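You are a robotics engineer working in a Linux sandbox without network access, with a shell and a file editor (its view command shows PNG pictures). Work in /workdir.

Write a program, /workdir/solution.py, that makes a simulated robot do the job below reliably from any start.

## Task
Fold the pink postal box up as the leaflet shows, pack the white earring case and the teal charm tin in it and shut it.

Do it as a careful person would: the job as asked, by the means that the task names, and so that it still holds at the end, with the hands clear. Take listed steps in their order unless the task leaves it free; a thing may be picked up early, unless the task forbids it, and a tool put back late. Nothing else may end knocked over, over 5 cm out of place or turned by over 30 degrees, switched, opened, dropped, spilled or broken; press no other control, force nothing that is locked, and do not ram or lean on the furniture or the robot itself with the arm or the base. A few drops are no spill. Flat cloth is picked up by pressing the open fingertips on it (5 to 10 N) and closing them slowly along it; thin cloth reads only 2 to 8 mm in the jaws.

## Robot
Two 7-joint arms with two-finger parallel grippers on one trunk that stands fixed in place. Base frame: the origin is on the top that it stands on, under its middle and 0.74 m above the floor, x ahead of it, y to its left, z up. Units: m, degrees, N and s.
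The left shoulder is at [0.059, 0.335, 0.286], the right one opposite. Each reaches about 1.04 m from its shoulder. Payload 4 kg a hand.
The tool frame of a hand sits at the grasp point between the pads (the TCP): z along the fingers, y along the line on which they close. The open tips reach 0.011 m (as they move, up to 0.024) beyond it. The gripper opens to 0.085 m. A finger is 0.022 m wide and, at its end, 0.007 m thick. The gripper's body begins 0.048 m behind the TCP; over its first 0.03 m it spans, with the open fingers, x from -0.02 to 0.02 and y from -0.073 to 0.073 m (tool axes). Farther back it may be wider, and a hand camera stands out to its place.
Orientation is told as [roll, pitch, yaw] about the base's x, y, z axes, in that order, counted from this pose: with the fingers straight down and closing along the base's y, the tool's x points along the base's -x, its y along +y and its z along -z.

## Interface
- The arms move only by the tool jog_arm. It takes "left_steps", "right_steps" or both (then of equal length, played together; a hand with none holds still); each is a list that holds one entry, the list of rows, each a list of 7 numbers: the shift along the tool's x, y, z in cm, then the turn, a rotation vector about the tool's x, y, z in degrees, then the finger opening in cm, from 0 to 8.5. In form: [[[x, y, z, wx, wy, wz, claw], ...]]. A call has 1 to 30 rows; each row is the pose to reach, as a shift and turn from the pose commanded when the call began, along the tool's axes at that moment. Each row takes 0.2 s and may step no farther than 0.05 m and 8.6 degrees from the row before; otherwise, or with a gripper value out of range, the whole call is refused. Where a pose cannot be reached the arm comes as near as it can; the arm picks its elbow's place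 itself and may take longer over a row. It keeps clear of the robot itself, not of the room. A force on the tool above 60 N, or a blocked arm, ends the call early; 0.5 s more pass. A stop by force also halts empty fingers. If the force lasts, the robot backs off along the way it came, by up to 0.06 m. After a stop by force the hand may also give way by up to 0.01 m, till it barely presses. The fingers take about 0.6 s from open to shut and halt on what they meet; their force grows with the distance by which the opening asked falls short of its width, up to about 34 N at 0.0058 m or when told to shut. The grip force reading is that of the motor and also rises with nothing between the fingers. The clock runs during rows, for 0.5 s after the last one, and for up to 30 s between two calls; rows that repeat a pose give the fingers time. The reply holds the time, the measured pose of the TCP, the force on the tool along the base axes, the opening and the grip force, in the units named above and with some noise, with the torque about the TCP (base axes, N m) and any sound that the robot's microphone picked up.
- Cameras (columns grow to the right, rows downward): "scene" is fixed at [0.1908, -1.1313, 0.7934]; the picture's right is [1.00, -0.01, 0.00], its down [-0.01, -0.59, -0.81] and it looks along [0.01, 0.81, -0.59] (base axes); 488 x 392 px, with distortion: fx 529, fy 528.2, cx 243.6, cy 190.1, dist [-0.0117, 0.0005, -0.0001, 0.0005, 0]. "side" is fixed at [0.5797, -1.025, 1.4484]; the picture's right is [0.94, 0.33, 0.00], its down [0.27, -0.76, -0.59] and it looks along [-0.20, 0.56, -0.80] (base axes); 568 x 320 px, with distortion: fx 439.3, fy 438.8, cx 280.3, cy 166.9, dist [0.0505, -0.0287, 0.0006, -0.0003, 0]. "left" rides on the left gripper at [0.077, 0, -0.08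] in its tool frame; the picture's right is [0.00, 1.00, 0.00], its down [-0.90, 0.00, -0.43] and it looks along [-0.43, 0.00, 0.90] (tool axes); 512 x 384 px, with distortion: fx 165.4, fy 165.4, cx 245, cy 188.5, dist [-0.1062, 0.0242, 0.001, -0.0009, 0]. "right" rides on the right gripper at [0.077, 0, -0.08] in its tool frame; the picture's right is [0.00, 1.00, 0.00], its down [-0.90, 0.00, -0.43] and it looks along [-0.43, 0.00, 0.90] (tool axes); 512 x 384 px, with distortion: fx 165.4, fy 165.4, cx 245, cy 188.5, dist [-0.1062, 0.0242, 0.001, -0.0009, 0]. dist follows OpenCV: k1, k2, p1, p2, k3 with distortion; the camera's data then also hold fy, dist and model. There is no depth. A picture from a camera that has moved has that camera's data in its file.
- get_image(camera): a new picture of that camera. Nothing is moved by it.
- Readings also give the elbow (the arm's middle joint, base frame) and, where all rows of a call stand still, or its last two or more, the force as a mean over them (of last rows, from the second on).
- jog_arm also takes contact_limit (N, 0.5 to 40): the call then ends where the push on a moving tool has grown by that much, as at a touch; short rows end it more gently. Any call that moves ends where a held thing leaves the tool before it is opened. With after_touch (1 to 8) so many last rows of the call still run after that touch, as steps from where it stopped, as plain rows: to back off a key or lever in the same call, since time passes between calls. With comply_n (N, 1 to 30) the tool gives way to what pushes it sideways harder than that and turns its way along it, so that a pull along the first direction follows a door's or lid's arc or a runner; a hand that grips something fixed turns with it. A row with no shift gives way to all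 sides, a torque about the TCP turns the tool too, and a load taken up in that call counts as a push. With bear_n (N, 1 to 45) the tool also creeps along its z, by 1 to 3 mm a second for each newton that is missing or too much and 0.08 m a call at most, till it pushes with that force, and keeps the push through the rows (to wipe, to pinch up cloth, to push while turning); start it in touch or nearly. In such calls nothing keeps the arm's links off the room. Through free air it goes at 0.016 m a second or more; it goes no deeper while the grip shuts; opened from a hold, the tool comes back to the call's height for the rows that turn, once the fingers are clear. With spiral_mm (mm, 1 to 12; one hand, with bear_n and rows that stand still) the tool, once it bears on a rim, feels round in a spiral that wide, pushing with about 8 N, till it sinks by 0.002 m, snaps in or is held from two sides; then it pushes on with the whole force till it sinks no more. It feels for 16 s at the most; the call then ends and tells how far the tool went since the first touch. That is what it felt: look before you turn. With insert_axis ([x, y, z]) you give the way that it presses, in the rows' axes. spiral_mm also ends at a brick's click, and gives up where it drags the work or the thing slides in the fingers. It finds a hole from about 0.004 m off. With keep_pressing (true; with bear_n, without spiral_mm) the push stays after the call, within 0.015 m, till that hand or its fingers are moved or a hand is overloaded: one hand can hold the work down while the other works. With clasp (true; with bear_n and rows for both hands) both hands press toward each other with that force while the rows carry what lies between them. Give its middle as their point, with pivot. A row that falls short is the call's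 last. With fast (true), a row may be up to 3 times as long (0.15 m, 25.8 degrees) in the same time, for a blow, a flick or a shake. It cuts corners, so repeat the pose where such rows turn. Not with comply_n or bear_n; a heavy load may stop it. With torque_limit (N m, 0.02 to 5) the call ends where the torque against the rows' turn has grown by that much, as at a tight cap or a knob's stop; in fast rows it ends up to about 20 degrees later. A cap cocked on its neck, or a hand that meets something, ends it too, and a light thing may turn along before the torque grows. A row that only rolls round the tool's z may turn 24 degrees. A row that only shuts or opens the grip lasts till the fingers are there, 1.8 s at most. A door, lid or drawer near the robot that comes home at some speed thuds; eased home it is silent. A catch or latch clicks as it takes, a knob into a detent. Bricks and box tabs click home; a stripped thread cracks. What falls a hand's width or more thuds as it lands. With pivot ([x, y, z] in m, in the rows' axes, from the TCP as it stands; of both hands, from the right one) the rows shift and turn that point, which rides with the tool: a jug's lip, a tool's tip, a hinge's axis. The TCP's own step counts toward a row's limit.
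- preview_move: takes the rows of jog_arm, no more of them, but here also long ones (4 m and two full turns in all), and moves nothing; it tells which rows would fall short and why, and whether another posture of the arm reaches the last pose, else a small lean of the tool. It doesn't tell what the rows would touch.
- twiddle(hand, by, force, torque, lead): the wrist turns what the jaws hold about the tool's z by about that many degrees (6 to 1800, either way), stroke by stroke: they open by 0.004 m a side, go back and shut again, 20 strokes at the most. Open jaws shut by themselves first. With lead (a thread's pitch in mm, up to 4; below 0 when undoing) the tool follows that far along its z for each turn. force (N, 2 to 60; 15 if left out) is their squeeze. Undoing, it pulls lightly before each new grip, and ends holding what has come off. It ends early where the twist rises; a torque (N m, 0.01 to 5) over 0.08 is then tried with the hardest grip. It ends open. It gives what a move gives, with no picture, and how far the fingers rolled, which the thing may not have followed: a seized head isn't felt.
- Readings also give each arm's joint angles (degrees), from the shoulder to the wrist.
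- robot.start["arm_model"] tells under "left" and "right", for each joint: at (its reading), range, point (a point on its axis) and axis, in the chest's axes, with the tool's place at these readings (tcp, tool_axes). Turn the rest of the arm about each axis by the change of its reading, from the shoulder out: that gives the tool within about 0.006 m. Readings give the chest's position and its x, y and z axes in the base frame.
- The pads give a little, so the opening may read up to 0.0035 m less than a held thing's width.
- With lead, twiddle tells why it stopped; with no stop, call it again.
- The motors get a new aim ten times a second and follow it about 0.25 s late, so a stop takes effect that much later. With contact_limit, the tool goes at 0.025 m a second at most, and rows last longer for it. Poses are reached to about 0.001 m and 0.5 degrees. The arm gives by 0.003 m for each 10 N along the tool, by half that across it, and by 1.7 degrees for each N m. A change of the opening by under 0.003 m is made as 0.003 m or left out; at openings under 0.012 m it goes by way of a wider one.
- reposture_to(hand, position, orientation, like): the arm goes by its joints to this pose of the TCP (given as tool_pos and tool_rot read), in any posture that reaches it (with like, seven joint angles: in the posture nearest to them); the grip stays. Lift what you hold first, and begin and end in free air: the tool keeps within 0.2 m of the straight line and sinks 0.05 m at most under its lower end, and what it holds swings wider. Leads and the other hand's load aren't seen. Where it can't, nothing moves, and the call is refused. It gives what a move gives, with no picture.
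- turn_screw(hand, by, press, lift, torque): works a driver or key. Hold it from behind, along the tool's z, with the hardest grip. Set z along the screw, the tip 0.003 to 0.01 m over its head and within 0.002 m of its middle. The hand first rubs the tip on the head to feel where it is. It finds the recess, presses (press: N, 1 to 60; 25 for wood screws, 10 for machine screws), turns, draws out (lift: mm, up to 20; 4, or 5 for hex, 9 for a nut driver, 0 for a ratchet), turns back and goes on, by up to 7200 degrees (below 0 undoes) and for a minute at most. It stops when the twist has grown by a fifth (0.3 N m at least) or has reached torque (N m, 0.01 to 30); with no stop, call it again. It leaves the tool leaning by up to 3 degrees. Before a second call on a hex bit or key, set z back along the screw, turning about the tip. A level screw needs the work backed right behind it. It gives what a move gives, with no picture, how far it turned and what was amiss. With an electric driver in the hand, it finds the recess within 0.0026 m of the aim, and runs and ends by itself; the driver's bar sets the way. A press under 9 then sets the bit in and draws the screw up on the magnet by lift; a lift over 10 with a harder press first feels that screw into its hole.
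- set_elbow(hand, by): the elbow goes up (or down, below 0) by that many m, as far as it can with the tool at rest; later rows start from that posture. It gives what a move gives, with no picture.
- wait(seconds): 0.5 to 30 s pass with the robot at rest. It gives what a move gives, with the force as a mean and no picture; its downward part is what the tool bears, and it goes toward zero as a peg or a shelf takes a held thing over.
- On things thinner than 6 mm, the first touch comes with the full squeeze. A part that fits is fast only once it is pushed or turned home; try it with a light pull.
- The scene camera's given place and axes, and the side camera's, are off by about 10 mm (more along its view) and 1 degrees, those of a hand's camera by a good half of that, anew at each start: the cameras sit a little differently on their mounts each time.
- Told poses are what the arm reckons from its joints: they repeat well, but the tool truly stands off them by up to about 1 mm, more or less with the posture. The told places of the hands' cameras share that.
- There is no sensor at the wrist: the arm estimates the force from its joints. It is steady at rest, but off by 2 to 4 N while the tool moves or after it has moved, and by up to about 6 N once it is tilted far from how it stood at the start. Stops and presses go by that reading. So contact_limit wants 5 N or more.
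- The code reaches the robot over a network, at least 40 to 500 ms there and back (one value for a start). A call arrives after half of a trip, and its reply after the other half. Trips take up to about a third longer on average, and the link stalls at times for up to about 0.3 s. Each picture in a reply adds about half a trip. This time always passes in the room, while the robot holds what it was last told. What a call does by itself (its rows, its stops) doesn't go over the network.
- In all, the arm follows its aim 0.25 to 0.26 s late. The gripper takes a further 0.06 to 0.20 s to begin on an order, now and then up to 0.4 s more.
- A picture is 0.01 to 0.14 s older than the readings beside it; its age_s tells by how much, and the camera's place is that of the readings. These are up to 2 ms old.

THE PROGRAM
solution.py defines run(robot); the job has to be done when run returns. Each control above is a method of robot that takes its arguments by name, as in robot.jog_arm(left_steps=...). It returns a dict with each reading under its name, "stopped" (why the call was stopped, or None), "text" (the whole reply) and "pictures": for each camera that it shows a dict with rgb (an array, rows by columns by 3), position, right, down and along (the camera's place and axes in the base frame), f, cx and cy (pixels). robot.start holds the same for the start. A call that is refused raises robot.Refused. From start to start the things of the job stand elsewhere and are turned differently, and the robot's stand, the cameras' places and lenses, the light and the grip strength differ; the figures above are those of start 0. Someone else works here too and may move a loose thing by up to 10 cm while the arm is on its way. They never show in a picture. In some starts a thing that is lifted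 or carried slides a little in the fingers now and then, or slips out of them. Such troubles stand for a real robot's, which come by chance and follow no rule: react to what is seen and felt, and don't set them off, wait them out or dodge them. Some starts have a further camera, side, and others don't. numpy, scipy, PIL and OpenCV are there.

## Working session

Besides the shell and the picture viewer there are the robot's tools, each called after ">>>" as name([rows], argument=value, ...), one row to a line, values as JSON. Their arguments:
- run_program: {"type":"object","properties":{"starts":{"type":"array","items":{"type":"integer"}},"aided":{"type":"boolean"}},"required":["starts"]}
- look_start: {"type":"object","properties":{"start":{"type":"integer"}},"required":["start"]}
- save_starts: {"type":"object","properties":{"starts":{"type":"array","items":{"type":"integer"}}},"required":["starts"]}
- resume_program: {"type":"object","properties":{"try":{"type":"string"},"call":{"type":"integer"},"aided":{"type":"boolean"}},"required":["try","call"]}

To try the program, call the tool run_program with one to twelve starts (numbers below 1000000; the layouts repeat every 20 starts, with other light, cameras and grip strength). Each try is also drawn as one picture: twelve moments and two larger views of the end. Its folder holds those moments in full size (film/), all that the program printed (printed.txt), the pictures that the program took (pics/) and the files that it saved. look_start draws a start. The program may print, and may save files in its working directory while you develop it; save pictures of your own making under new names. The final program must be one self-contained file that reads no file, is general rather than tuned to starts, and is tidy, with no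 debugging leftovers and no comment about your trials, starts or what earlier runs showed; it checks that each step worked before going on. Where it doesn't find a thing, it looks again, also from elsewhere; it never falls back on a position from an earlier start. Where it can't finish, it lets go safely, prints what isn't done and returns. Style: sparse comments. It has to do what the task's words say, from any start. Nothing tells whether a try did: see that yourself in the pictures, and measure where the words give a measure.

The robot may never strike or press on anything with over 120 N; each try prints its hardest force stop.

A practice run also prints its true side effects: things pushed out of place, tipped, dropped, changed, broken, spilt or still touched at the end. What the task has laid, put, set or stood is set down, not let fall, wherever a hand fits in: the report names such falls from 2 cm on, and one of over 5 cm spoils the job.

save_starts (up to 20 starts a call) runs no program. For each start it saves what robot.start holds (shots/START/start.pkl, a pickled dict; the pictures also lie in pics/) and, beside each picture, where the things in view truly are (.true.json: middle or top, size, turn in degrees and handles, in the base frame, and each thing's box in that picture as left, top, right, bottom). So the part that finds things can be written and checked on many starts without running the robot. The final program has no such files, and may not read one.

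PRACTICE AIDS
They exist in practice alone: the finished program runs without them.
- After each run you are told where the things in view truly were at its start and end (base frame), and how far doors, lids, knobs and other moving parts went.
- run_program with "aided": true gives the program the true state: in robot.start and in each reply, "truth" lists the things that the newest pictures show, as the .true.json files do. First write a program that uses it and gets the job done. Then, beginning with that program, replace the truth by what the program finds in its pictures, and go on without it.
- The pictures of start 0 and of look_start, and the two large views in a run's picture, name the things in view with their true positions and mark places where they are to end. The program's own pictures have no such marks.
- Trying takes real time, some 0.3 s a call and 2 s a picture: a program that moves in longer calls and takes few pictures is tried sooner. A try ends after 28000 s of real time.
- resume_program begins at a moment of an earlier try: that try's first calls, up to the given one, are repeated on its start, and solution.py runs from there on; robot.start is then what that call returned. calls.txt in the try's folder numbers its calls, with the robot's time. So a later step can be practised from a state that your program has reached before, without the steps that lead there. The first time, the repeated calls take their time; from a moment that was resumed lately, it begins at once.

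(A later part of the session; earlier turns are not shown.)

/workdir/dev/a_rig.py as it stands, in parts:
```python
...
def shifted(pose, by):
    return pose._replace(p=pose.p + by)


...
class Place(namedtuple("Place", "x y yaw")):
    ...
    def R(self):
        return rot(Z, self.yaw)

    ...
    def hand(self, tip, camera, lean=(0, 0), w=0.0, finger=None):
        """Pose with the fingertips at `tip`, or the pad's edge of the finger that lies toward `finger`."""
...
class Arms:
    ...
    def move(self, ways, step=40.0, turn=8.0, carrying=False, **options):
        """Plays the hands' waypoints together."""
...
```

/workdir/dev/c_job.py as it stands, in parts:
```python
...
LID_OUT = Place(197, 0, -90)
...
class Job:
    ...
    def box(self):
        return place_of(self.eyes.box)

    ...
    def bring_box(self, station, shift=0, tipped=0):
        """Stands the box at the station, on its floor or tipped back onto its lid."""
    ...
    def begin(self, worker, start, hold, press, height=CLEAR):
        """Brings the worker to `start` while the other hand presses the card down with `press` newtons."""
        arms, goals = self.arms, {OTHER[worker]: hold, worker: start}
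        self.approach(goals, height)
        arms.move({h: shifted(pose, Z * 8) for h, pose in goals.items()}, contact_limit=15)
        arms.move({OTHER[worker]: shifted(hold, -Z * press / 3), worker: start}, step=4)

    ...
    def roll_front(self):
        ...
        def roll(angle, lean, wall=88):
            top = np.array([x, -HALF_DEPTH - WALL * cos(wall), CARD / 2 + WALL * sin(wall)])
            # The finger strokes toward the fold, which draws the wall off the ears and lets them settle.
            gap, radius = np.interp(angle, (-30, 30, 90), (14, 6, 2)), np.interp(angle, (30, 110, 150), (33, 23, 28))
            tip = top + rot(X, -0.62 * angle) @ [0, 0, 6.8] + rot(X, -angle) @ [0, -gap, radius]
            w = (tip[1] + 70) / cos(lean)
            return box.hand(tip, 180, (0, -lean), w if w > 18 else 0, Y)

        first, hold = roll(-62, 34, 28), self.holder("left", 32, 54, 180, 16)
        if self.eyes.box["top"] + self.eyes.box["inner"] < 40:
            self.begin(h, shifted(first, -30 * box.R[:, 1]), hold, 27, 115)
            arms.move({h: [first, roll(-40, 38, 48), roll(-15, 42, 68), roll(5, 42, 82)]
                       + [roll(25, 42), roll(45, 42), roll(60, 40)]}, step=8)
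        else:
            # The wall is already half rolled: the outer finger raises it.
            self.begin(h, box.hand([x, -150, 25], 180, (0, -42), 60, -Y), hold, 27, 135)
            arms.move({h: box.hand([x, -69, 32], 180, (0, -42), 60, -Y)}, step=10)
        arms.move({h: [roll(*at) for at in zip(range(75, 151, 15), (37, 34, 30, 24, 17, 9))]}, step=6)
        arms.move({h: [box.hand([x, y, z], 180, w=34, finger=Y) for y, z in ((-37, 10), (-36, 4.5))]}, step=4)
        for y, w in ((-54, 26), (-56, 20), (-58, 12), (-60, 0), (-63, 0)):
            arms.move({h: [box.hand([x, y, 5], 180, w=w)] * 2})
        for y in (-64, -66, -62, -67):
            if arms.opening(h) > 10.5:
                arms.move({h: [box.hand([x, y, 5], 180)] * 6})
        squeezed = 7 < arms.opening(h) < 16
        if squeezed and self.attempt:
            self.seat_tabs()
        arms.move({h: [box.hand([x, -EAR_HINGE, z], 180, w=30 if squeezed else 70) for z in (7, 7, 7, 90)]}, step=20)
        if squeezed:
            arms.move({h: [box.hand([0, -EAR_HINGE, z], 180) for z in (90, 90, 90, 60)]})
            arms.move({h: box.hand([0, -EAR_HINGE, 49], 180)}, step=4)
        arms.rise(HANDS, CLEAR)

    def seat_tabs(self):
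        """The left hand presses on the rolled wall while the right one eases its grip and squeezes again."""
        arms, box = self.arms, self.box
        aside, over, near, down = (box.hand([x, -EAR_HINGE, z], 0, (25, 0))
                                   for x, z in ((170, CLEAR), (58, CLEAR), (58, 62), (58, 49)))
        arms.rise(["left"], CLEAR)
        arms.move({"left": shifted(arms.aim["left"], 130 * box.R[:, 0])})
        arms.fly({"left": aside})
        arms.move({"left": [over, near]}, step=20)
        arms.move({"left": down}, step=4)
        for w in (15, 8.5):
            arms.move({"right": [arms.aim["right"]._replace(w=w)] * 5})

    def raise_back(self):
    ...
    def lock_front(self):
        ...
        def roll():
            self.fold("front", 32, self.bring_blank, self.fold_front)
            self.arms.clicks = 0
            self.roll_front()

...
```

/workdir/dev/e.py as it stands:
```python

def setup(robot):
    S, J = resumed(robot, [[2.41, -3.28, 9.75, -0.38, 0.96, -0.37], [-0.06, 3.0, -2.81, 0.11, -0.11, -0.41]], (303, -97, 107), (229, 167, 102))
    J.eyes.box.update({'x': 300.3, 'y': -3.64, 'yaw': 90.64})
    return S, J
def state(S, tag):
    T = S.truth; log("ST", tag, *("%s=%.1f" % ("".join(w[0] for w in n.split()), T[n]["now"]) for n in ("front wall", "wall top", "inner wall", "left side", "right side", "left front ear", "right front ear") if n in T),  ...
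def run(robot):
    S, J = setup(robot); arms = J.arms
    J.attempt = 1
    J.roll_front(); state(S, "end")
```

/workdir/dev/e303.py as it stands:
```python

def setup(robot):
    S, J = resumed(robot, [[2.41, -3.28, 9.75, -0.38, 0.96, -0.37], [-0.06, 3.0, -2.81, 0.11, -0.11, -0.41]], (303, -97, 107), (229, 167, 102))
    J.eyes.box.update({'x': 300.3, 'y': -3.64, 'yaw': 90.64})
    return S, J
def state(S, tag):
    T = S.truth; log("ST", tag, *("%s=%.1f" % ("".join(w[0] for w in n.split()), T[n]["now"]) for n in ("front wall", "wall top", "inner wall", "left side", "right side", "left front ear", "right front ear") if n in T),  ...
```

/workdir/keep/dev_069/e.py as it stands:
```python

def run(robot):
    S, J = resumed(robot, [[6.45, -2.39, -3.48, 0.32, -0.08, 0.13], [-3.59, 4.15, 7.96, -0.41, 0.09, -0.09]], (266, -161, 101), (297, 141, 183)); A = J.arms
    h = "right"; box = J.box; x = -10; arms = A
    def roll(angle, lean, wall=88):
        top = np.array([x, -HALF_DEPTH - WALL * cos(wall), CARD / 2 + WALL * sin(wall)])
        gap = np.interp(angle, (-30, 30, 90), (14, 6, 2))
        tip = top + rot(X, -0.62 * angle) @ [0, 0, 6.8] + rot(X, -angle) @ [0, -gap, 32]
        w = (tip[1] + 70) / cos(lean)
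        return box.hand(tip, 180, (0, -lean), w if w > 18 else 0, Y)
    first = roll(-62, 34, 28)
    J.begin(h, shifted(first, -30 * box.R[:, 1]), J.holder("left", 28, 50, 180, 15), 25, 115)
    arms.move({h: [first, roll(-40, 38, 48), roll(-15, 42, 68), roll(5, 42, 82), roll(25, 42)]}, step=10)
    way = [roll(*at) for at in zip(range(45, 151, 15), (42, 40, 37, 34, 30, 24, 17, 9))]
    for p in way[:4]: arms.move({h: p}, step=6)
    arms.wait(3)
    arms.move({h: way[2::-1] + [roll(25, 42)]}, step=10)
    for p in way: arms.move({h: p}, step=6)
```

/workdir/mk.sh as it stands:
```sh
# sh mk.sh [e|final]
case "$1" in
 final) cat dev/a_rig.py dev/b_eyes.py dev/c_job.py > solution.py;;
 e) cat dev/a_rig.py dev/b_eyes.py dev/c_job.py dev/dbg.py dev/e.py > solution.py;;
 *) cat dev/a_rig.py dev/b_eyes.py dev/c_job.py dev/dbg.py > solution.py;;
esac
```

```bash
cd /workdir && cut -c1-160 runs/075*/log.txt | tail -18
```

```text
#13 roll_front+24 lfe=90 rfe=90 F-3,3,26 F2,0,2 w18.8
#14 roll_front+24 F-3,3,27 F5,1,2 w11.6
#15 roll_front+24 F-3,3,26 F4,-1,2 w9.3
#16 roll_front+24 F-3,3,26 F-0,-1,2 w9.3
#17 seat_tabs+5 iw=120 ls=88 rs=88 F2,-1,-3 F-2,1,2 w9.3
#18 seat_tabs+6 F-1,-0,-2 F-2,0,1 w9.3
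#19 seat_tabs+7 F0,-1,-1 F-2,0,1 w9.3
#20 seat_tabs+7 F0,0,-1 F-2,0,1 w9.3
#22 seat_tabs+8 F1,-1,-1 F-2,0,2 w9.3
#23 seat_tabs+9 F-2,4,27 F-2,0,2 w9.3
#24 seat_tabs+11 iw=106 F-2,3,25 F-1,0,1 w15.1
#25 seat_tabs+11 iw=110 F-3,4,28 F1,3,-0 w9.3
#26 seat_tabs+12 F-1,-0,-0 F0,1,-0 w9.3
#27 roll_front+31 box(314,-5,72,90,13) fw=88 iw=102 F-1,-1,-0 F-2,-0,0 w30.7
#28 roll_front+33 box(300,5,53,91,1) bw=-5 fw=90 iw=118 l=-4 F-1,-1,-0 F2,0,1 w9.3
#29 roll_front+34 box(300,4,43,91,1) F-0,-1,-0 F-0,0,1 w9.3
#30 roll_front+35 box(301,5,69,91,1) bw=-8 l=-5 F-1,-1,-0 F0,-3,1 w9.3
ST end fw=90.4 iw=118.0 ls=88.4 rs=88.4 lfe=89.9 rfe=89.9 [ 0.3 -2.7  0.6] [-0.8 -0.7 -0.2] w9.3 
```

```bash
cd /workdir && python3 - <<'EOF'
s=open('dev/c_job.py').read()
a='''        for w in (15, 0):
            arms.move({"right": [arms.aim["right"]._replace(w=w)] * 3})
        arms.move({"left": [over, aside]}, step=20)
'''
b='''        for w in (15, 8.5):
            arms.move({"right": [arms.aim["right"]._replace(w=w)] * 5})
'''
assert a in s
open('dev/c_job.py','w').write(s.replace(a,b))
EOF
sh mk.sh e
```

```text
(no output)
```

>>> resume_program(try="070_start303", call=191, aided=true)

```text
start 303: the program ran to its end; ended at 419 s after 29 calls; force stops 0; side effects: pb board was pushed out of place; picture: runs/076_start303/film.png
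truly, at the start (base frame, m): pink postal box middle [0.303, -0.097, 0.002], turned 107.0 degrees; white earring case middle [0.273, 0.176, 0.017], turned -78.0 degrees; pink postal box inside top [0.301, -0.097, 0.003], turned 107.0 degrees; teal charm tin middle [0.187, 0.158, 0.017], turned -78.0 degrees; pink postal box inner wall middle [0.445, -0.052, 0.002], turned to -0.0 degrees (shut 90.0, open 0.0); pink postal box wall top middle [0.418, -0.061, 0.002], turned to -0.0 degrees (shut 90.0, open 0.0); pink postal box front wall middle [0.391, -0.069, 0.002], turned to -0.0 degrees (shut 90.0, open 0.0); pink postal box left front ear middle [0.423, -0.171, 0.002], turned to -0.0 degrees (shut 90.0, open 0.0); pink postal box right front ear middle [0.359, 0.033, 0.002], turned to -0.0 degrees (shut 90.0, open 0.0); pink postal box left side middle [0.334, -0.199, 0.002], turned to -0.0 degrees (shut 90.0, open 0.0); pink postal box right side middle [0.271, 0.005, 0.002], turned to -0.0 degrees (shut 90.0, open 0.0); pink postal box back wall middle [0.214, -0.124, 0.002], turned to -0.0 degrees (shut 90.0, open 0.0); pink postal box left back ear middle [0.247, -0.226, 0.002], turned to 0.0 degrees (shut 90.0, open 0.0); pink postal box right back ear middle [0.183, -0.022, 0.002], turned to 0.0 degrees (shut 90.0, open 0.0); order board middle [0.229, 0.167, 0.006], turned -78.0 degrees
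truly, at the end (base frame, m): pink postal box middle [0.302, -0.005, 0.002], turned 91.0 degrees; white earring case middle [0.334, 0.239, 0.017], turned -90.0 degrees; pink postal box inside top [0.3, -0.005, 0.003], turned 91.0 degrees; teal charm tin middle [0.246, 0.238, 0.017], turned -90.0 degrees; pink postal box wall top middle [0.365, -0.004, 0.053], turned to 82.0 degrees (shut 90.0, open 0.0); pink postal box inner wall middle [0.361, -0.004, 0.028], turned to 97.1 degrees (shut 90.0, open 0.0); pink postal box right front ear middle [0.364, 0.048, 0.028], turned to 89.6 degrees (shut 90.0, open 0.0); pink postal box front wall middle [0.368, -0.004, 0.027], turned to 89.5 degrees (shut 90.0, open 0.0); pink postal box left front ear middle [0.366, -0.057, 0.028], turned to 89.6 degrees (shut 90.0, open 0.0); pink postal box right side middle [0.3, 0.077, 0.027], turned to 88.8 degrees (shut 90.0, open 0.0); pink postal box left side middle [0.303, -0.087, 0.027], turned to 88.8 degrees (shut 90.0, open 0.0); pink postal box right back ear middle [0.209, 0.081, 0.027], turned to -11.6 degrees (shut 90.0, open 0.0); pink postal box back wall middle [0.209, -0.007, 0.002], turned to -0.0 degrees (shut 90.0, open 0.0); pink postal box left back ear middle [0.212, -0.095, 0.027], turned to -12.6 degrees (shut 90.0, open 0.0); order board middle [0.289, 0.239, 0.006], turned -90.0 degrees; pink postal box lid middle [0.122, -0.008, 0.002], turned to 0.0 degrees (shut 90.0, open 0.0)
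truly, parts that move: pink postal box inner wall turns from 90 (shut) to 0 (open) degrees: -0 at the start, -0 to 121.3 on the way, 97.1 at the end; pink postal box wall top turns from 90 (shut) to 0 (open) degrees: -0 at the start, -0 to 82 on the way, 82 at the end; pink postal box front wall turns from 90 (shut) to 0 (open) degrees: -0 at the start, -0 to 90.5 on the way, 89.5 at the end; pink postal box left front ear turns from 90 (shut) to 0 (open) degrees: -0 at the start, -0 to 90 on the way, 89.6 at the end; pink postal box right front ear turns from 90 (shut) to 0 (open) degrees: -0 at the start, -0 to 90 on the way, 89.6 at the end; pink postal box left side turns from 90 (shut) to 0 (open) degrees: -0 at the start, -0 to 88.8 on the way, 88.8 at the end; pink postal box right side turns from 90 (shut) to 0 (open) degrees: -0 at the start, -0 to 88.8 on the way, 88.8 at the end; pink postal box back wall turns from 90 (shut) to 0 (open) degrees: -0 at the start, -1.4 to 1.4 on the way, -0 at the end
```

```bash
cd /workdir && cut -c1-160 $(ls -d runs/* | tail -1)/log.txt | tail -12
```

```text
#19 seat_tabs+7 F-0,-1,-0 F0,0,1 w9.3
#20 seat_tabs+7 F-1,-0,-1 F0,0,1 w9.3
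#22 seat_tabs+8 iw=120 F-0,0,-0 F0,1,1 w9.3
#23 seat_tabs+9 F-4,2,24 F1,-1,-0 w9.3
#24 seat_tabs+11 iw=102 F-3,2,23 F-2,3,1 w15.1
#25 seat_tabs+11 iw=107 F-4,3,23 F-0,3,1 w9.3
   #26 roll_front+31 ['heard: click, click']
#26 roll_front+31 box(301,-6,4,91,2) iw=98 F-2,1,20 F-2,1,2 w29.6
#27 roll_front+33 F-2,1,19 F-0,-1,1
#28 roll_front+34 F-0,1,18 F-1,-2,14
#29 roll_front+35 box(302,-5,2,91,0) F1,1,-0 F-1,-2,1
ST end fw=89.5 iw=97.1 ls=88.8 rs=88.8 lfe=89.6 rfe=89.6 [-1.3 -2.1  1.1] [ 0.7  0.9 -0.4] w0.0 
```

```bash
cd /workdir && python3 - <<'EOF'
s=open('dev/c_job.py').read()
a=s[s.index("        if self.eyes.box[\"top\"] + self.eyes.box[\"inner\"] < 40:"):s.index("        arms.move({h: [roll(*at) for at in zip(")]
b='''        half_rolled = self.eyes.box["top"] + self.eyes.box["inner"] > 40
        if half_rolled:
            self.begin(h, box.hand([x, -150, 25], 180, (0, -42), 60, -Y), hold, 27, 135)
            arms.move({h: box.hand([x, -69, 32], 180, (0, -42), 60, -Y)}, step=10)
        else:
            self.begin(h, shifted(first, -30 * box.R[:, 1]), hold, 27, 115)
            arms.move({h: [first, roll(-40, 38, 48), roll(-15, 42, 68), roll(5, 42, 82)]
                       + [roll(25, 42), roll(45, 42), roll(60, 40)]}, step=8)
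'''
s=s.replace(a,b)
s=s.replace("        if squeezed and self.attempt:\n","        if squeezed and half_rolled and not arms.clicks:\n")
s=s.replace("(58, 62), (58, 49)))","(58, 62), (58, 47)))")
s=s.replace("for w in (15, 8.5):","for w in (15, 9):")
open('dev/c_job.py','w').write(s)
EOF
cat dev/e303.py > dev/e.py && cat >> dev/e.py <<'EOF'
def run(robot):
    S, J = setup(robot); arms = J.arms
    J.lock_front(); state(S, "end"); J.bring_box(LID_OUT)
EOF
sh mk.sh e
```

```text
(no output)
```

>>> resume_program(try="070_start303", call=191, aided=true)

```text
start 303: the program ran to its end; ended at 481 s after 66 calls; force stops 0; side effects: pb board was pushed out of place; picture: runs/077_start303/film.png
truly, at the start (base frame, m): pink postal box middle [0.303, -0.097, 0.002], turned 107.0 degrees; white earring case middle [0.273, 0.176, 0.017], turned -78.0 degrees; pink postal box inside top [0.301, -0.097, 0.003], turned 107.0 degrees; teal charm tin middle [0.187, 0.158, 0.017], turned -78.0 degrees; pink postal box inner wall middle [0.445, -0.052, 0.002], turned to -0.0 degrees (shut 90.0, open 0.0); pink postal box wall top middle [0.418, -0.061, 0.002], turned to -0.0 degrees (shut 90.0, open 0.0); pink postal box front wall middle [0.391, -0.069, 0.002], turned to -0.0 degrees (shut 90.0, open 0.0); pink postal box left front ear middle [0.423, -0.171, 0.002], turned to -0.0 degrees (shut 90.0, open 0.0); pink postal box right front ear middle [0.359, 0.033, 0.002], turned to -0.0 degrees (shut 90.0, open 0.0); pink postal box left side middle [0.334, -0.199, 0.002], turned to -0.0 degrees (shut 90.0, open 0.0); pink postal box right side middle [0.271, 0.005, 0.002], turned to -0.0 degrees (shut 90.0, open 0.0); pink postal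 box back wall middle [0.214, -0.124, 0.002], turned to -0.0 degrees (shut 90.0, open 0.0); pink postal box left back ear middle [0.247, -0.226, 0.002], turned to 0.0 degrees (shut 90.0, open 0.0); pink postal box right back ear middle [0.183, -0.022, 0.002], turned to 0.0 degrees (shut 90.0, open 0.0); order board middle [0.229, 0.167, 0.006], turned -78.0 degrees
truly, at the end (base frame, m): pink postal box middle [0.198, -0.001, 0.002], turned -90.0 degrees; white earring case middle [0.334, 0.239, 0.017], turned -90.0 degrees; pink postal box inside top [0.2, -0.001, 0.003], turned -90.0 degrees; teal charm tin middle [0.246, 0.238, 0.017], turned -90.0 degrees; pink postal box right back ear middle [0.289, -0.089, 0.027], turned to -11.6 degrees (shut 90.0, open 0.0); pink postal box left back ear middle [0.289, 0.087, 0.027], turned to -12.6 degrees (shut 90.0, open 0.0); pink postal box right side middle [0.198, -0.083, 0.027], turned to 88.9 degrees (shut 90.0, open 0.0); pink postal box left side middle [0.198, 0.081, 0.027], turned to 88.9 degrees (shut 90.0, open 0.0); order board middle [0.289, 0.239, 0.006], turned -90.0 degrees; pink postal box right lid wing middle [0.38, -0.097, 0.002], turned to 0.1 degrees (shut 90.0, open 0.0); pink postal box left lid wing middle [0.38, 0.095, 0.002], turned to 0.1 degrees (shut 90.0, open 0.0); pink postal box back wall middle [0.29, -0.001, 0.002], turned to -0.1 degrees (shut 90.0, open 0.0); pink postal box left front ear middle [0.134, 0.052, 0.028], turned to 89.6 degrees (shut 90.0, open 0.0); pink postal box wall top middle [0.134, -0.001, 0.053], turned to 78.8 degrees (shut 90.0, open 0.0); pink postal box inner wall middle [0.138, -0.001, 0.029], turned to 100.3 degrees (shut 90.0, open 0.0); pink postal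 box lid middle [0.377, -0.001, 0.002], turned to 0.1 degrees (shut 90.0, open 0.0)
truly, parts that move: pink postal box inner wall turns from 90 (shut) to 0 (open) degrees: -0 at the start, -0 to 123.4 on the way, 100.3 at the end; pink postal box wall top turns from 90 (shut) to 0 (open) degrees: -0 at the start, -0 to 82.7 on the way, 78.8 at the end; pink postal box front wall turns from 90 (shut) to 0 (open) degrees: -0 at the start, -0 to 90.6 on the way, 89.6 at the end; pink postal box left front ear turns from 90 (shut) to 0 (open) degrees: -0 at the start, -0 to 90 on the way, 89.6 at the end; pink postal box right front ear turns from 90 (shut) to 0 (open) degrees: -0 at the start, -0 to 90 on the way, 89.6 at the end; pink postal box left side turns from 90 (shut) to 0 (open) degrees: -0 at the start, -0 to 88.9 on the way, 88.9 at the end; pink postal box right side turns from 90 (shut) to 0 (open) degrees: -0 at the start, -0 to 88.9 on the way, 88.9 at the end; pink postal box back wall turns from 90 (shut) to 0 (open) degrees: -0 at the start, -0.8 to 0.8 on the way, -0.1 at the end
```

```bash
cd /workdir && cut -c1-160 $(ls -d runs/* | tail -1)/log.txt | tail -24
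```

```text
#25 seat_tabs+11 iw=105 F-3,2,28 F-1,1,-0 w15.7
   #26 seat_tabs+11 ['heard: click, click']
#26 seat_tabs+11 iw=100 F-3,2,26 F-1,-1,0 w9.6
#27 roll_front+31 F-2,2,25 F-0,1,0 w29.9
#28 roll_front+33 F-2,2,25 F-0,1,1
#29 roll_front+34 iw=97 F-1,0,24 F-2,-2,12
#30 roll_front+35 F-1,-0,-2 F-1,-1,1
#37 LOOK t=429  a0.89 (302,-5,91) err 1.9,0.2,-0.2
ST end fw=89.5 wt=82.7 iw=96.4 ls=88.9 rs=88.9 lfe=89.6 rfe=89.6 [-0.7  0.8 -1.2] [ 0.9 -0.4 -1.3] w0.0 
#41 carry+13 wt=83 F-1,-0,-2 F-0,-1,0 w36.0
#42 carry+14 box(302,-5,2,91,0) F-0,-0,-2 F-1,-0,-0 w9.6
#43 carry+20 F-1,-0,-2 F-1,0,-0 w9.6
#44 carry+20 box(259,19,2,180,0) F-1,-0,-2 F1,-0,-0 w9.6
#45 carry+20 box(197,-1,2,-90,0) F-1,-1,-1 F-0,1,3 w9.6
#46 carry+20 F-0,-0,-2 F-0,1,2 w9.6
#47 carry+25 wt=81 F-1,-0,-2 F-2,1,0 w36.5
#54 LOOK t=462  a0.93 (197,-1,270) err -0.0,0.2,-0.1
#56 carry+13 F-1,-2,-1 F0,-0,4 w36.0
#57 carry+14 iw=100 F-1,-2,-1 F0,0,3 w9.6
#58 carry+20 F-1,-2,-1 F0,-0,4 w9.6
#59 carry+20 F-1,-2,-1 F-4,-2,5 w9.6
#60 carry+20 F-1,-2,-1 F-4,-2,5 w9.6
#61 carry+25 wt=79 F-1,-2,-1 F-1,0,2 w36.5
#66 LOOK t=481  a0.92 (197,-1,270) err -0.4,0.2,-0.4
```

```bash
cd /workdir && cat dev/b_eyes.py
```

```text
# The box's frame: origin in the middle of its floor, y toward the lid.
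CARD = 3.0
HALF_WIDTH, HALF_DEPTH, WALL, EAR_HINGE = 81.5, 66.5, 51.1, 63.3
LID_HINGE, FLAP_HINGE, WING_HINGE, FLAP = 117.6, 240.6, 76.5, 41.5
INNER_HINGE, FRONT_END = 124.4, 172.0
TRAY_FLOOR = 8.0
SPOT = ("x", "y", "yaw")

Part = namedtuple("Part", "parent out outline")
Thing = namedtuple("Thing", "name colour outline height period border")


def mirrored(half):
    return half + [(-x, y) for x, y in reversed(half)]


def blank_parts():
    """Each outline is the cut edge, from one end of the part's hinge to the other."""
    parts = {
        "floor": (None, Y, mirrored([(HALF_WIDTH, HALF_DEPTH), (HALF_WIDTH, -HALF_DEPTH)])),
        "front": ("floor", -Y, mirrored([(81, -HALF_DEPTH), (81, -LID_HINGE)])),
        "top": ("front", -Y, mirrored([(79, -LID_HINGE), (79, -INNER_HINGE)])),
        "inner": ("top", -Y, mirrored([(79, -INNER_HINGE), (76, -FRONT_END), (62, -FRONT_END), (59, -175.6),
                                       (29, -175.6), (26, -FRONT_END)])),
        "back": ("floor", Y, mirrored([(81, HALF_DEPTH), (81, LID_HINGE)])),
        "lid": ("back", Y, mirrored([(WING_HINGE, LID_HINGE), (WING_HINGE, FLAP_HINGE)])),
        "flap": ("lid", Y, mirrored([(71.5, FLAP_HINGE), (61, FLAP_HINGE + FLAP)])),
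    }
    side = [(HALF_WIDTH, EAR_HINGE), (132.6, EAR_HINGE), (132.6, -EAR_HINGE), (HALF_WIDTH, -EAR_HINGE)]
    ear = [(84, EAR_HINGE), (84, 122), (122, 122), (130.6, 101), (130.6, EAR_HINGE)]
    wing = [(WING_HINGE, 122), (90, 129), (104, 144), (118.3, 171), (118.3, 217.5), (WING_HINGE, 233.5)]
    for k in (1, -1):
        parts["side", k] = ("floor", k * X, np.multiply(side, (k, 1)))
        parts["wing", k] = ("lid", k * X, np.multiply(wing, (k, 1)))
        for end in (1, -1):
            parts["ear", k, end] = (("side", k), end * Y, np.multiply(ear, (k, end)))
    return {name: Part(parent, out, at_height(outline, CARD / 2)) for name, (parent, out, outline) in parts.items()}


def at_height(points, z):
    return np.c_[points, np.full(len(points), z)]


def along_edges(corners):
    """Points along a closed outline, with the direction along it and out of it at each."""
    hand = np.sign(np.cross(corners, np.roll(corners, -1, 0))[:, 2].sum())
    rows = []
    for a, b in zip(corners, np.roll(corners, -1, 0)):
        n = round(norm(b - a) / 5)
        rows += [(a + (b - a) * i / n, unit(b - a), hand * np.cross(unit(b - a), Z)) for i in range(n)]
    return np.array(rows).transpose(1, 0, 2)


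PARTS = blank_parts()
EDGES = {name: along_edges(part.outline) for name, part in PARTS.items()}
TRAY = Thing("tray", "grey", np.array(mirrored([(55, 100), (55, -100)])), 12.0, 180, 55)
CASE = Thing("earring case", "white", np.array(mirrored([(26, 26), (26, -26)])), 18.0, 90, 26)
TIN = Thing("charm tin", "teal", np.array([(27 * cos(a), 27 * sin(a)) for a in range(0, 360, 10)]), 17.0, 10, 7)


def place_of(state):
    return Place(*(state[key] for key in SPOT))


def part_frames(box):
    """Rotation and shift that take each part from the flat blank to where it is."""
    place, frames = place_of(box), {}
    for name, part in PARTS.items():
        R, shift = frames.get(part.parent, (place.R, place.origin))
        fold = rot(np.cross(part.out, Z), box[name] if part.parent else -box["tipped"] * box["back"])
        frames[name] = R @ fold, shift + R @ (part.outline[0] - fold @ part.outline[0])
    return frames


def box_faces(box, views):
    """For each view, the edges of the card's faces that are turned to it."""
    faces = [[] for _ in views]
    for name, (R, shift) in part_frames(box).items():
        edges = EDGES[name] @ R.T
        edges[0] += shift
        for view, seen in zip(views, faces):
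            seen.append(edges.copy())
            seen[-1][0] += R[:, 2] * np.sign((view.position - edges[0, 0]) @ R[:, 2]) * CARD / 2
    return faces


def thing_faces(thing, sides, state, views):
    """For each view, the outline of the thing's top, or of its top and `sides`."""
    place = place_of(state)
    edges = along_edges(at_height(thing.outline, state["z"] + thing.height)) @ place.R.T
    edges[0] += place.origin
    faces = [[edges.copy()] for _ in views]
    for view, (seen,) in zip(views, faces):
        seen[0, :, 2] -= thing.height * sides * (((view.position - edges[0]) * edges[2]).sum(1) > 0)
    return faces


def ramp(value, low, high):
    return np.clip((value - low) / (high - low), 0, 1).astype(np.float32)


class View:
    """A hand camera's picture."""

    def __init__(self, picture, pose, mount):
        self.mount = mount
        self.position = 1000 * np.array(picture["position"])
        self.axes = np.array([picture[key] for key in ("right", "down", "along")])
        self.focus = np.array([picture["f"], picture.get("fy", picture["f"])])
        self.centre = np.array([picture["cx"], picture["cy"]])
        self.distortion = picture.get("dist", np.zeros(5))
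        rgb = cv2.GaussianBlur(picture["rgb"].astype(np.float32), (0, 0), 0.6)
        self.shape = rgb.shape[:2]
        finger = [(y + pose.w / 2, z) for y, z in ((0, -15), (0, 30), (18, 30), (20, -8), (45, -18))]
        gripper = [(18, y, z) for y, z in mirrored(finger + [(90, -50), (130, -85)])]
        self.clear = 1 - self.filled([along_edges(np.array(gripper))[0] @ pose.R.T + pose.p])
        r, g, b = rgb.transpose(2, 0, 1)
        level, light = rgb.mean(2) + 20, rgb.min(2)
        red, blue = (r - g) / level, (b - g) / level
        # Sunlight can fill the red channel: take redness against the room that is left in it.
        full_red = (r - g) / np.minimum(0.37 * g + 4, 258 - g)
        wood = (self.clear > 0) & (blue < -0.15)
        wood_red, wood_blue, wood_light = (np.median(layer[wood] if wood.any() else layer)
                                           for layer in (red, blue, light))
        white = ramp(light, 0.9 * wood_light, min(1.9 * wood_light, 256)) * ramp(red, 0.45, 0.08)
        self.colours = {
            "pink": np.minimum(ramp(blue - wood_blue, 0, 0.25), ramp(full_red + 2.4 * blue, 0.05, 1.05)),
            "teal": ramp(red, 0, -0.5),
            "grey": np.minimum(ramp(red - blue, wood_red - wood_blue, 0.02), ramp(red + 0.7 * blue, 0.2, 0.05)),
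            "white": cv2.morphologyEx(white, cv2.MORPH_CLOSE, np.ones((5, 5))),
        }
        self.cuts = cv2.morphologyEx(self.colours["pink"], cv2.MORPH_BLACKHAT, np.ones((7, 7))) * self.clear

    def project(self, points):
        q = (points - self.position) @ self.axes.T - self.mount[:3]
        q = q + np.cross(np.radians(self.mount[3:]), q)
        p = np.clip(q[..., :2] / np.maximum(q[..., 2:], 5), -3, 3)
        k1, k2, p1, p2, k3 = self.distortion
        r2 = (p * p).sum(-1, keepdims=True)
        p = p * (1 + r2 * (k1 + r2 * (k2 + r2 * k3)) + 2 * (p @ [p2, p1])[..., None]) + r2 * [p2, p1]
        return p * self.focus + self.centre

    def filled(self, outlines):
        mask = np.zeros(self.shape, np.uint8)
        for outline in outlines:
            cv2.fillPoly(mask, [np.round(self.project(outline) * 8).astype(np.int32)], 1, shift=3)
        return mask

    @staticmethod
    def sample(layer, pixels):
        return cv2.remap(layer, pixels.astype(np.float32), None, cv2.INTER_LINEAR)

    def across(self, edges, offsets):
        """Pixels on short lines that cross the edges outward."""
        at, ahead, out = self.project(np.array([edges[0], edges[0] + edges[1], edges[0] + edges[2]]))
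        normal = (ahead - at)[:, ::-1] * [1, -1]
        normal *= np.sign(((out - at) * normal).sum(1))[:, None] / (np.linalg.norm(normal, axis=1)[:, None] + 1e-9)
        return at[:, None] + normal[:, None] * np.array(offsets)[:, None], at, normal

    def match(self, faces, colour, reach):
        """Finds the outline of the faces within `reach` pixels; also tells how many points were looked for."""
        edges, offsets = np.concatenate(faces, 1), np.arange(-reach - 2, reach + 2.1, 0.5)
        lines, at, normal = self.across(edges, offsets)
        covered = self.filled([face[0] for face in faces])
        wanted = self.sample(self.clear, lines).all(1) & ~self.sample(covered, (at + 3 * normal)[:, None]).any(1)
        profile = self.sample(self.colours[colour], lines)
        drop = profile[:, :-6] - profile[:, 6:]
        best = 1 + np.argmax((drop * (1 - 0.4 * (offsets[3:-3] / reach) ** 2))[:, 1:-1], 1)
        before, peak, after = (drop[np.arange(len(best)), best + i] for i in (-1, 0, 1))
        curvature = np.maximum(2 * peak - before - after, 1e-3)
        offset = offsets[best + 3] + np.clip((after - before) / (4 * curvature), -0.3, 0.3)
        ok = wanted & (peak > 0.3)
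        return ok, normal[ok], ((at * normal).sum(1) + offset)[ok], wanted.sum()


def fit(views, faces_of, colour, state, spreads, mounts=(), reaches=(6, 4, 3, 2)):
    """Moves the keys of `spreads` (and the camera mounts) till the outline lies on the pictures' edges.

    Returns the share of the outline that does."""
    slots = [(state, key, state[key], spread) for key, spread in spreads.items()]
    slots += [(mount, i, 0.0, spread) for mount in mounts for i, spread in enumerate((5, 5, 10, 0.5, 0.5, 0.5))]

    def misses(values):
        for (store, key, start, spread), value in zip(slots, values):
            store[key] = start + spread * value
        parts = [(view.project(np.concatenate(faces, 1)[0, ok]) * normal).sum(1) - found
                 for view, faces, (ok, normal, found, _) in zip(views, faces_of(state, views), matches)]
        return np.concatenate(parts)

    values, unit_steps = np.zeros(len(slots)), np.eye(len(slots))
    for reach in reaches:
        matches = [view.match(faces, colour, reach) for view, faces in zip(views, faces_of(state, views))]
        miss = misses(values)
        slope = np.array([(misses(values + 0.01 * step) - miss) / 0.01 for step in unit_steps]).T
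        change = np.zeros(len(slots))
        for _ in range(8):
            weighted = slope.T / (1 + ((miss + slope @ change) / (0.3 * reach)) ** 2)
            change = -np.linalg.solve(weighted @ slope + unit_steps, weighted @ miss + values)
        values = values + change
        miss = misses(values)
    return (abs(miss) < 1.5).sum() / max(sum(match[3] for match in matches), 20)


class Eyes:
    def __init__(self, arms):
        self.arms = arms
        self.mounts = {h: np.zeros(6) for h in HANDS}
        self.box = dict.fromkeys([*SPOT, "tipped", *PARTS], 0.0)
        self.locked = set()
        self.things = {}
        self.views = []

    def take(self, hands=HANDS):
        self.arms.wait(0.5)
        self.views = [View(self.arms.robot.get_image(camera=h)["pictures"][h], self.arms.pose(h), self.mounts[h])
                      for h in hands]
        return self.views

    def overlap(self, box):
        both = either = 0
        for view, faces in zip(self.views, box_faces(box, self.views)):
            model, seen = view.filled([face[0] for face in faces]), view.colours["pink"] > 0.6
            both += np.count_nonzero(model & seen & view.clear)
            either += np.count_nonzero((model | seen) & view.clear)
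        return both / max(either, 1)

    def climb(self, box, steps):
        best = self.overlap(box)
        for step in steps:
            for _ in range(8):
                before = best
                for key, by in (("x", 1), ("x", -1), ("y", 1), ("y", -1), ("yaw", 1 / 3), ("yaw", -1 / 3)):
                    other = {**box, key: box[key] + by * step}
                    score = self.overlap(other)
                    if score > best:
                        best, box = score, other
                if best == before:
                    break
        return box

    def search(self):
        """Looks for the box over the whole table, as folded as it was last seen."""
        cells = [(x, y) for x in range(80, 481, 80) for y in range(-280, 281, 80)]
        guesses = [{**self.box, "x": x, "y": y, "yaw": yaw} for x, y in cells for yaw in range(0, 360, 45)]
        guesses = [self.box] + sorted(guesses, key=self.overlap)[-6:]
        self.box.update(self.climb(max((self.climb(box, (30, 12)) for box in guesses), key=self.overlap), (5,)))

    def cut_edge(self, box, name):
        """How plainly the pictures show the part's cut edge where `box` has it."""
        (R, shift), part, edge = part_frames(box)[name], PARTS[name], EDGES[name][0]
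        cut = edge[(edge - part.outline[0]) @ part.out > 10] @ R.T + shift
        return np.mean([view.sample(view.cuts, view.project(cut)[None]) for view in self.views])

    def sweep(self, name):
        def score(angle):
            box = {**self.box, name: angle}
            return self.cut_edge(box, name) + 8 * self.overlap(box)

        self.box[name] = max(range(0, 112, 2), key=score)

    def follow(self, changed=(), guesses=({},), calibrate=False):
        """Brings the model of the box up to date; tells whether it agrees with the pictures."""
        known = dict(self.box)
        mounts = self.mounts.values() if calibrate else ()
        for lost in (False, True):
            if lost:
                self.search()
            self.box.update(max(guesses, key=lambda guess: self.overlap({**self.box, **guess})))
            for reaches in ((10, 6, 3), (4, 2, 2)):
                for name in changed:
                    self.sweep(name)
                loose = {name: 5.0 for name in PARTS if name not in self.locked and self.box[name] > 3}
                spreads = dict(loose, x=30.0, y=30.0, yaw=10.0)
                agreement = fit(self.views, box_faces, "pink", self.box, spreads, mounts, reaches)
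            if agreement > 0.62:
                return True
            self.box.update(known)
            for mount in mounts:
                mount[:] = 0
        return False

    def colour_at(self, cells, colour, hidden):
        """The colour at the cells, or `hidden` where no picture shows them."""
        total = seen = 0
        for view in self.views:
            pixels = view.project(cells)
            steepness = view.position[2] / np.linalg.norm(cells - view.position, axis=2)
            clear = view.sample(view.clear, pixels) * steepness ** 3
            total, seen = total + view.sample(view.colours[colour], pixels) * clear, seen + clear
        return ((total + 1e-6 * hidden) / (seen + 1e-6)).astype(np.float32)

    def ground(self, place):
        """Height of what a small thing at this place lies on."""
        on_tray = (abs(self.things[TRAY.name].local(place.origin)[:2]) < TRAY.outline.max(0)).all()
        return TRAY_FLOOR if on_tray else CARD / 2

    def find(self, thing):
        """Notes where the thing lies; tells whether it is seen."""
        z = thing.height + (thing is not TRAY) * TRAY_FLOOR * 0.6
        cells = np.stack(np.meshgrid(np.arange(0, 680, 2.0), np.arange(-440, 500, 2.0), [z]), -1)[:, :, 0]
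        surely, maybe = (self.colour_at(cells, thing.colour, hidden) for hidden in (0, 1))
        if thing is CASE:
            grey, teal = (self.colour_at(cells, colour, 1) for colour in ("grey", "teal"))
            surely, maybe = surely * grey - teal, maybe * grey
        half = int(np.linalg.norm(thing.outline, axis=1).max() / 2) + 10
        guesses = []
        for yaw in range(0, thing.period, 10):
            inside = np.zeros((2 * half + 1,) * 2, np.float32)
            cv2.fillPoly(inside, [np.round(thing.outline @ rot(Z, yaw)[:2, :2].T / 2 + half).astype(np.int32)], 1)
            around = cv2.dilate(inside, cv2.getStructuringElement(cv2.MORPH_ELLIPSE, (15, 15))) - inside
            inside -= cv2.erode(inside, np.ones((thing.border, thing.border)))
            score = cv2.filter2D(surely, -1, inside / inside.sum()) - cv2.filter2D(maybe, -1, around / around.sum())
            guesses.append((score.max(), Place(*cells.reshape(-1, 3)[score.argmax(), :2], yaw)))
        likeliest, spreads = max(guesses)[1], dict(x=20.0, y=20.0, yaw=10.0)

        def refined(guess, sides):
            state = dict(guess._asdict(), z=0.0 if thing is TRAY else self.ground(guess))
            return fit(self.views, partial(thing_faces, thing, sides), thing.colour, state, spreads), place_of(state)

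        starts = {likeliest, self.things.get(thing.name, likeliest)}
        agreement, place = max(refined(guess, sides) for guess in starts for sides in (True, False))
        if agreement > 0.5:
            self.things[thing.name] = place
        return agreement > 0.5

    def obstacles(self, thing):
        """Points on the box and on the other thing to pack."""
        other = TIN if thing is CASE else CASE
        place = self.things[other.name]
        rim = along_edges(at_height(other.outline, self.ground(place) + other.height))[0]
        edges = [EDGES[name][0] @ R.T + shift for name, (R, shift) in part_frames(self.box).items()]
        return np.concatenate(edges + [place.world(rim)])
```

```bash
cd /workdir && for d in runs/06[5-8]_* runs/070_*; do echo -n "$(grep -c 'carry+14' $d/log.txt) "; done; echo; cat sm.py
```

```text
3 3 3 3 3 6 3 3 3 3 3 3 3 3 3 3 3 3 3 3 3 3 3 3 3 3 3 3 0 3 
"""python3 sm.py N : terse summary of the last N tries"""
import sys,glob,os,re,numpy as np
for d in sorted(glob.glob('runs/*'),key=lambda d:(d[5:8],os.path.getmtime(d)))[-int(sys.argv[1]):]:
    out=[]; errs=[]
    for l in open(d+'/log.txt'):
        n=re.search(r'#(\d+)',l); n=n[1] if n else ''
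        if ' LOOK' in l:
            a=float(re.search(r' a([\d.]+)',l)[1]); e=re.search(r'err (\S+)',l); e=eval(e[1]) if e else (0,0,0); errs.append(e)
            parts=re.findall(r'\S+:-?\d+(?:/-?\d+)?',l); parts=[p for p in parts if p not in ' '.join(out) and not(p[0]=='e' and (':0/-' in p or p[:4] in ' '.join(out)))]
            out.append(n+('LOST' if 'LOST' in l else '')+('a%.2f'%a if a<.75 else '')+(str(e) if max(map(abs,e))>3 else '')+(' '+' '.join(parts) if parts else re.search(r'\(.*?\)',l)[0]))
        elif ' FIND' in l:
            e=re.search(r'err (\S+)',l); e=eval(e[1]) if e else (0,0,0)
            out.append(n+re.search(r'(\w+) a\d',l)[1]+('?' if 'none' in l else '')+(str(e) if max(map(abs,e))>3.5 else ''))
        elif l.startswith('   #') and 'left the tool' not in l or 'PRINT' in l: out.append('<'+l.strip()[1:130]+'>')
    ok=r'\d+( ?(s.:8[4-9]|e..:(8[2-9]|9\d)|front:(39|4[0-3])|back:4[1-4]|w.:(8[5-9]|9[01])|flap:(5[4-9]|6[0-2]))(/\d+)?| w-:(79|8\d)/88|\(24\d,-(9[89]|10\d),2[45]\d\)|(case|tin)\?)$'
    out=['+' if re.match(ok,o) else o for o in out]
    print('==',d,'mean err',np.mean(errs,0).round(1) if errs else ''); print(' '.join(re.sub(r'^\d+(case|tin|tray)$','.',re.sub(r'<\d+ roll_front.*click.*','CLICK',o)) for o in out))
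```

```bash
cd /workdir && ls runs/068_start215 | grep -v look | head; for d in runs/06[5-9]_* runs/070_*; do n=$(grep -c Interrupted $d/printed.txt); [ $n -gt 0 ] && echo "$d: $(grep Interrupted $d/printed.txt | cut -c14-90 | tr '\n' '|')"; done; grep -E "put_in|FIND|PRINT" runs/070_start316/log.txt | cut -c1-150 | sed -n '3,70p'
```

```text
calls.txt
elbow.txt
film
film.png
log.txt
pics
printed.txt
solution.py
runs/065_start124: stopped in row 3 (left hand): the held thing left the tool; the commanded pos|
runs/065_start135: stopped in row 6 (right hand): the force on the tool changed by as much as wa|stopped in row 6 (right hand): the force on the tool changed by as much as wa|stopped in row 6 (right hand): the force on the tool changed by as much as wa|stopped in row 2 (left hand): the force on the tool passed its limit at 60 N |
runs/068_start215: stopped in row 7 (left hand): the held thing left the tool; the commanded pos|
runs/069_start316: stopped in row 2 (left hand): the force on the tool changed by as much as was|
runs/070_start316: stopped in row 7 (left hand): the held thing left the tool; the commanded pos|the earring case is no longer where it was|the earring case is no longer where it was|the earring case is no longer where it was|the earring case is no longer where it was|
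#48 FIND tray a0.90 (292,239,90) err 1.5,-1.5,-0.2
#354 FIND earring case a0.09 none
#359 FIND earring case a1.00 (245,238,-1) err -0.4,-1.7,-0.8
#359 FIND charm tin a1.00 (332,239,1) err -1.0,-1.1,0.0
#364 FIND charm tin a1.00 (332,239,8) err -0.9,-1.0,-0.0
#366 put_in+18 F0,-0,-1 w68.0 F-1,0,0
#367 FIND earring case a0.95 (244,239,0) err -0.8,-1.0,0.0
#368 put_in+22 F-2,0,-2 w68.0 F-1,0,0
#369 put_in+23 F-1,0,-2 w68.0 F-1,0,0
#370 put_in+24 F-1,0,-2 w51.2 F-1,0,0
#371 put_in+28 case(244,239,47,90,0) F-1,-1,-3 w51.2 F-1,0,0
#372 put_in+29 case(278,31,47,-12,1) F-2,0,-2 w51.2 F-0,0,0
   #373 put_in+31 ['stopped in row 7 (left hand): the held thing left the tool; the commanded pose is now the measured one']
#373 put_in+31 case(246,-108,12,-13,0) F-1,1,-3 w44.4 F-0,0,0
   # PRINT Interrupted: stopped in row 7 (left hand): the held thing left the tool; the commanded pose is now the measured one
#380 FIND earring case a0.99 (246,-109,78) err -0.2,-0.6,0.5
#385 FIND earring case a0.97 (245,-108,77) err -0.8,0.1,0.5
#385 FIND charm tin a1.00 (331,238,-13) err -1.7,-1.6,-0.0
#390 FIND charm tin a1.00 (332,239,7) err -0.8,-0.6,-0.0
#393 put_in+18 F-1,0,-1 w68.0 F2,-0,-0
#394 FIND earring case a0.33 none
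   # PRINT Interrupted: the earring case is no longer where it was
#400 FIND earring case a0.99 (246,-109,78) err -0.2,-0.6,0.6
#405 FIND earring case a0.97 (245,-108,78) err -0.9,-0.3,0.8
#405 FIND charm tin a1.00 (331,238,-13) err -1.8,-1.8,-0.0
#410 FIND charm tin a1.00 (332,239,5) err -0.8,-0.7,-0.0
#413 put_in+18 F-1,-2,-1 w68.8 F-2,0,0
#414 FIND earring case a0.30 none
   # PRINT Interrupted: the earring case is no longer where it was
#420 FIND earring case a1.00 (246,-109,77) err -0.1,-0.6,0.5
#425 FIND earring case a0.99 (245,-108,77) err -0.7,0.3,0.2
#425 FIND charm tin a1.00 (331,238,-13) err -1.6,-1.6,-0.0
#430 FIND charm tin a1.00 (332,239,6) err -0.9,-1.0,-0.0
#433 put_in+18 F-2,1,-2 w68.4 F-1,0,-1
#434 FIND earring case a0.28 none
   # PRINT Interrupted: the earring case is no longer where it was
#440 FIND earring case a1.00 (246,-108,77) err -0.1,-0.5,0.3
#445 FIND earring case a0.97 (245,-108,78) err -0.9,-0.3,0.7
#445 FIND charm tin a1.00 (331,238,-14) err -1.8,-1.6,-0.0
#450 FIND charm tin a1.00 (332,239,7) err -0.9,-0.9,-0.0
#453 put_in+18 F-0,-1,-1 w68.0 F-1,1,-1
#454 FIND earring case a0.23 none
   # PRINT Interrupted: the earring case is no longer where it was
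#460 FIND earring case a1.00 (246,-109,77) err -0.2,-0.5,0.4
#465 FIND earring case a0.99 (245,-108,77) err -0.9,-0.1,0.0
#465 FIND charm tin a1.00 (331,238,-14) err -1.9,-1.6,-0.0
#471 FIND charm tin a1.00 (332,239,7) err -0.9,-0.7,-0.0
#474 put_in+18 F-1,-1,-1 w68.4 F0,-0,0
#475 FIND earring case a0.93 (245,-108,77) err -1.4,-0.3,0.5
#476 put_in+22 F-0,-1,-1 w68.4 F0,-0,0
#477 put_in+23 F-0,-0,-1 w68.4 F0,-0,0
#478 put_in+24 F-0,-0,-1 w50.8 F0,-0,0
#479 put_in+28 case(246,-110,76,-13,0) F-1,-2,-2 w50.8 F0,-0,0
#480 put_in+29 case(241,-134,76,-103,1) F-1,1,-1 w50.8 F0,-0,0
#481 put_in+31 case(241,-135,72,-103,0) F0,2,-0 w50.8 F0,-0,0
#482 put_in+32 case(241,-135,12,-103,0) F-1,-2,-2 w50.8 F0,-0,0
#483 put_in+33 F-1,-2,-3 w60.0 F0,-0,0
#484 put_in+34 F-0,-1,-4 w60.0 F0,-0,0
#490 FIND earring case a0.97 (241,-135,78) err 0.1,-0.4,0.8
#490 FIND charm tin a0.00 none
#495 FIND charm tin a1.00 (332,239,8) err -1.1,-0.9,-0.0
#498 put_in+18 F1,0,-3 w70.0 F1,-2,-1
#499 FIND charm tin a0.94 (332,239,-24) err -1.1,-0.9,-0.0
#500 put_in+22 F-1,0,0 w70.0 F1,-2,-1
#501 put_in+23 F-1,1,-2 w70.0 F1,-2,-1
#502 put_in+24 F-1,2,-2 w54.0 F1,-2,-1
#503 put_in+28 tin(333,239,46,90,0) F-0,0,-2 w54.0 F1,-2,-1
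#505 put_in+29 tin(278,30,46,-10,0) F-1,-1,-1 w54.0 F1,-2,-1
```

```bash
cd /workdir && grep -B3 -A22 "put_in.*left the tool" runs/065_start124/log.txt | grep -vE "LOOK" | cut -c1-130; grep -B2 -A3 "put_in.*left the tool" runs/068_start215/log.txt | cut -c1-130
```

```text
#371 put_in+22 F0,-1,-0 w70.7 F1,-1,0
#372 put_in+23 F0,-1,0 w70.7 F1,-1,0
#373 put_in+24 F-0,0,0 w53.6 F1,-1,0
   #374 put_in+26 ['stopped in row 3 (left hand): the held thing left the tool; the commanded pose is now the measured one']
#374 put_in+26 tin(334,237,17,94,0) F2,0,-2 w46.3 F1,-1,0
   # PRINT Interrupted: stopped in row 3 (left hand): the held thing left the tool; the commanded pose is now the measured one
#375 repeat+12 F1,0,-2 w46.3 F1,-1,0
#380 FIND earring case a1.00 (240,-136,77) err -1.3,-1.3,0.3
#380 FIND charm tin a0.00 none
#385 FIND charm tin a1.00 (333,235,15) err -1.2,-1.6,0.0
#387 put_in+18 F2,0,1 w69.9 F1,-0,1
#388 FIND charm tin a1.00 (332,235,4) err -1.7,-1.7,-0.0
#389 put_in+22 F2,1,0 w69.9 F1,-0,1
#390 put_in+23 F1,0,0 w69.9 F1,-0,1
#391 put_in+24 F1,0,0 w54.1 F1,-0,1
#392 put_in+26 tin(334,236,74,94,0) F1,-0,-2 w54.1 F1,-0,1
#393 put_in+27 tin(266,-34,74,0,3) F-2,2,1 w54.1 F1,-0,1
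#394 put_in+27 tin(255,-70,74,-14,1) F0,2,0 w54.1 F0,-0,1
#395 put_in+29 tin(255,-71,11,-14,0) F-0,0,3 w54.1 F1,-0,1
#396 put_in+30 box(246,-98,2,-103,0) case(239,-134,12,-13,0) tin(253,-71,12,-13,0) F-0,0,0 w62.4 F1,-0,1
#397 put_in+31 F1,-1,1 w62.4 F0,-0,1
#402 FIND earring case a1.00 (238,-136,77) err -1.2,-1.7,0.4
#402 FIND charm tin a1.00 (253,-73,-18) err -0.5,-1.5,-0.0
#406 push_lid+15 F0,1,1 F1,-1,0
#361 put_in+28 case(245,238,47,90,0) F1,-2,1 w51.2 F1,1,-1
#362 put_in+29 case(279,29,46,-13,0) F1,0,2 w51.2 F1,0,-1
   #363 put_in+31 ['stopped in row 7 (left hand): the held thing left the tool; the commanded pose is now the measured one']
#363 put_in+31 case(251,-89,12,-13,180) F2,0,0 w44.5 F1,1,-1
   # PRINT Interrupted: stopped in row 7 (left hand): the held thing left the tool; the commanded pose is now the measured one
#364 repeat+12 F2,1,1 w44.5 F1,1,-1
```

```bash
cd /workdir && cp -r dev keep/dev_077 && sh mk.sh
```

```text
(no output)
```

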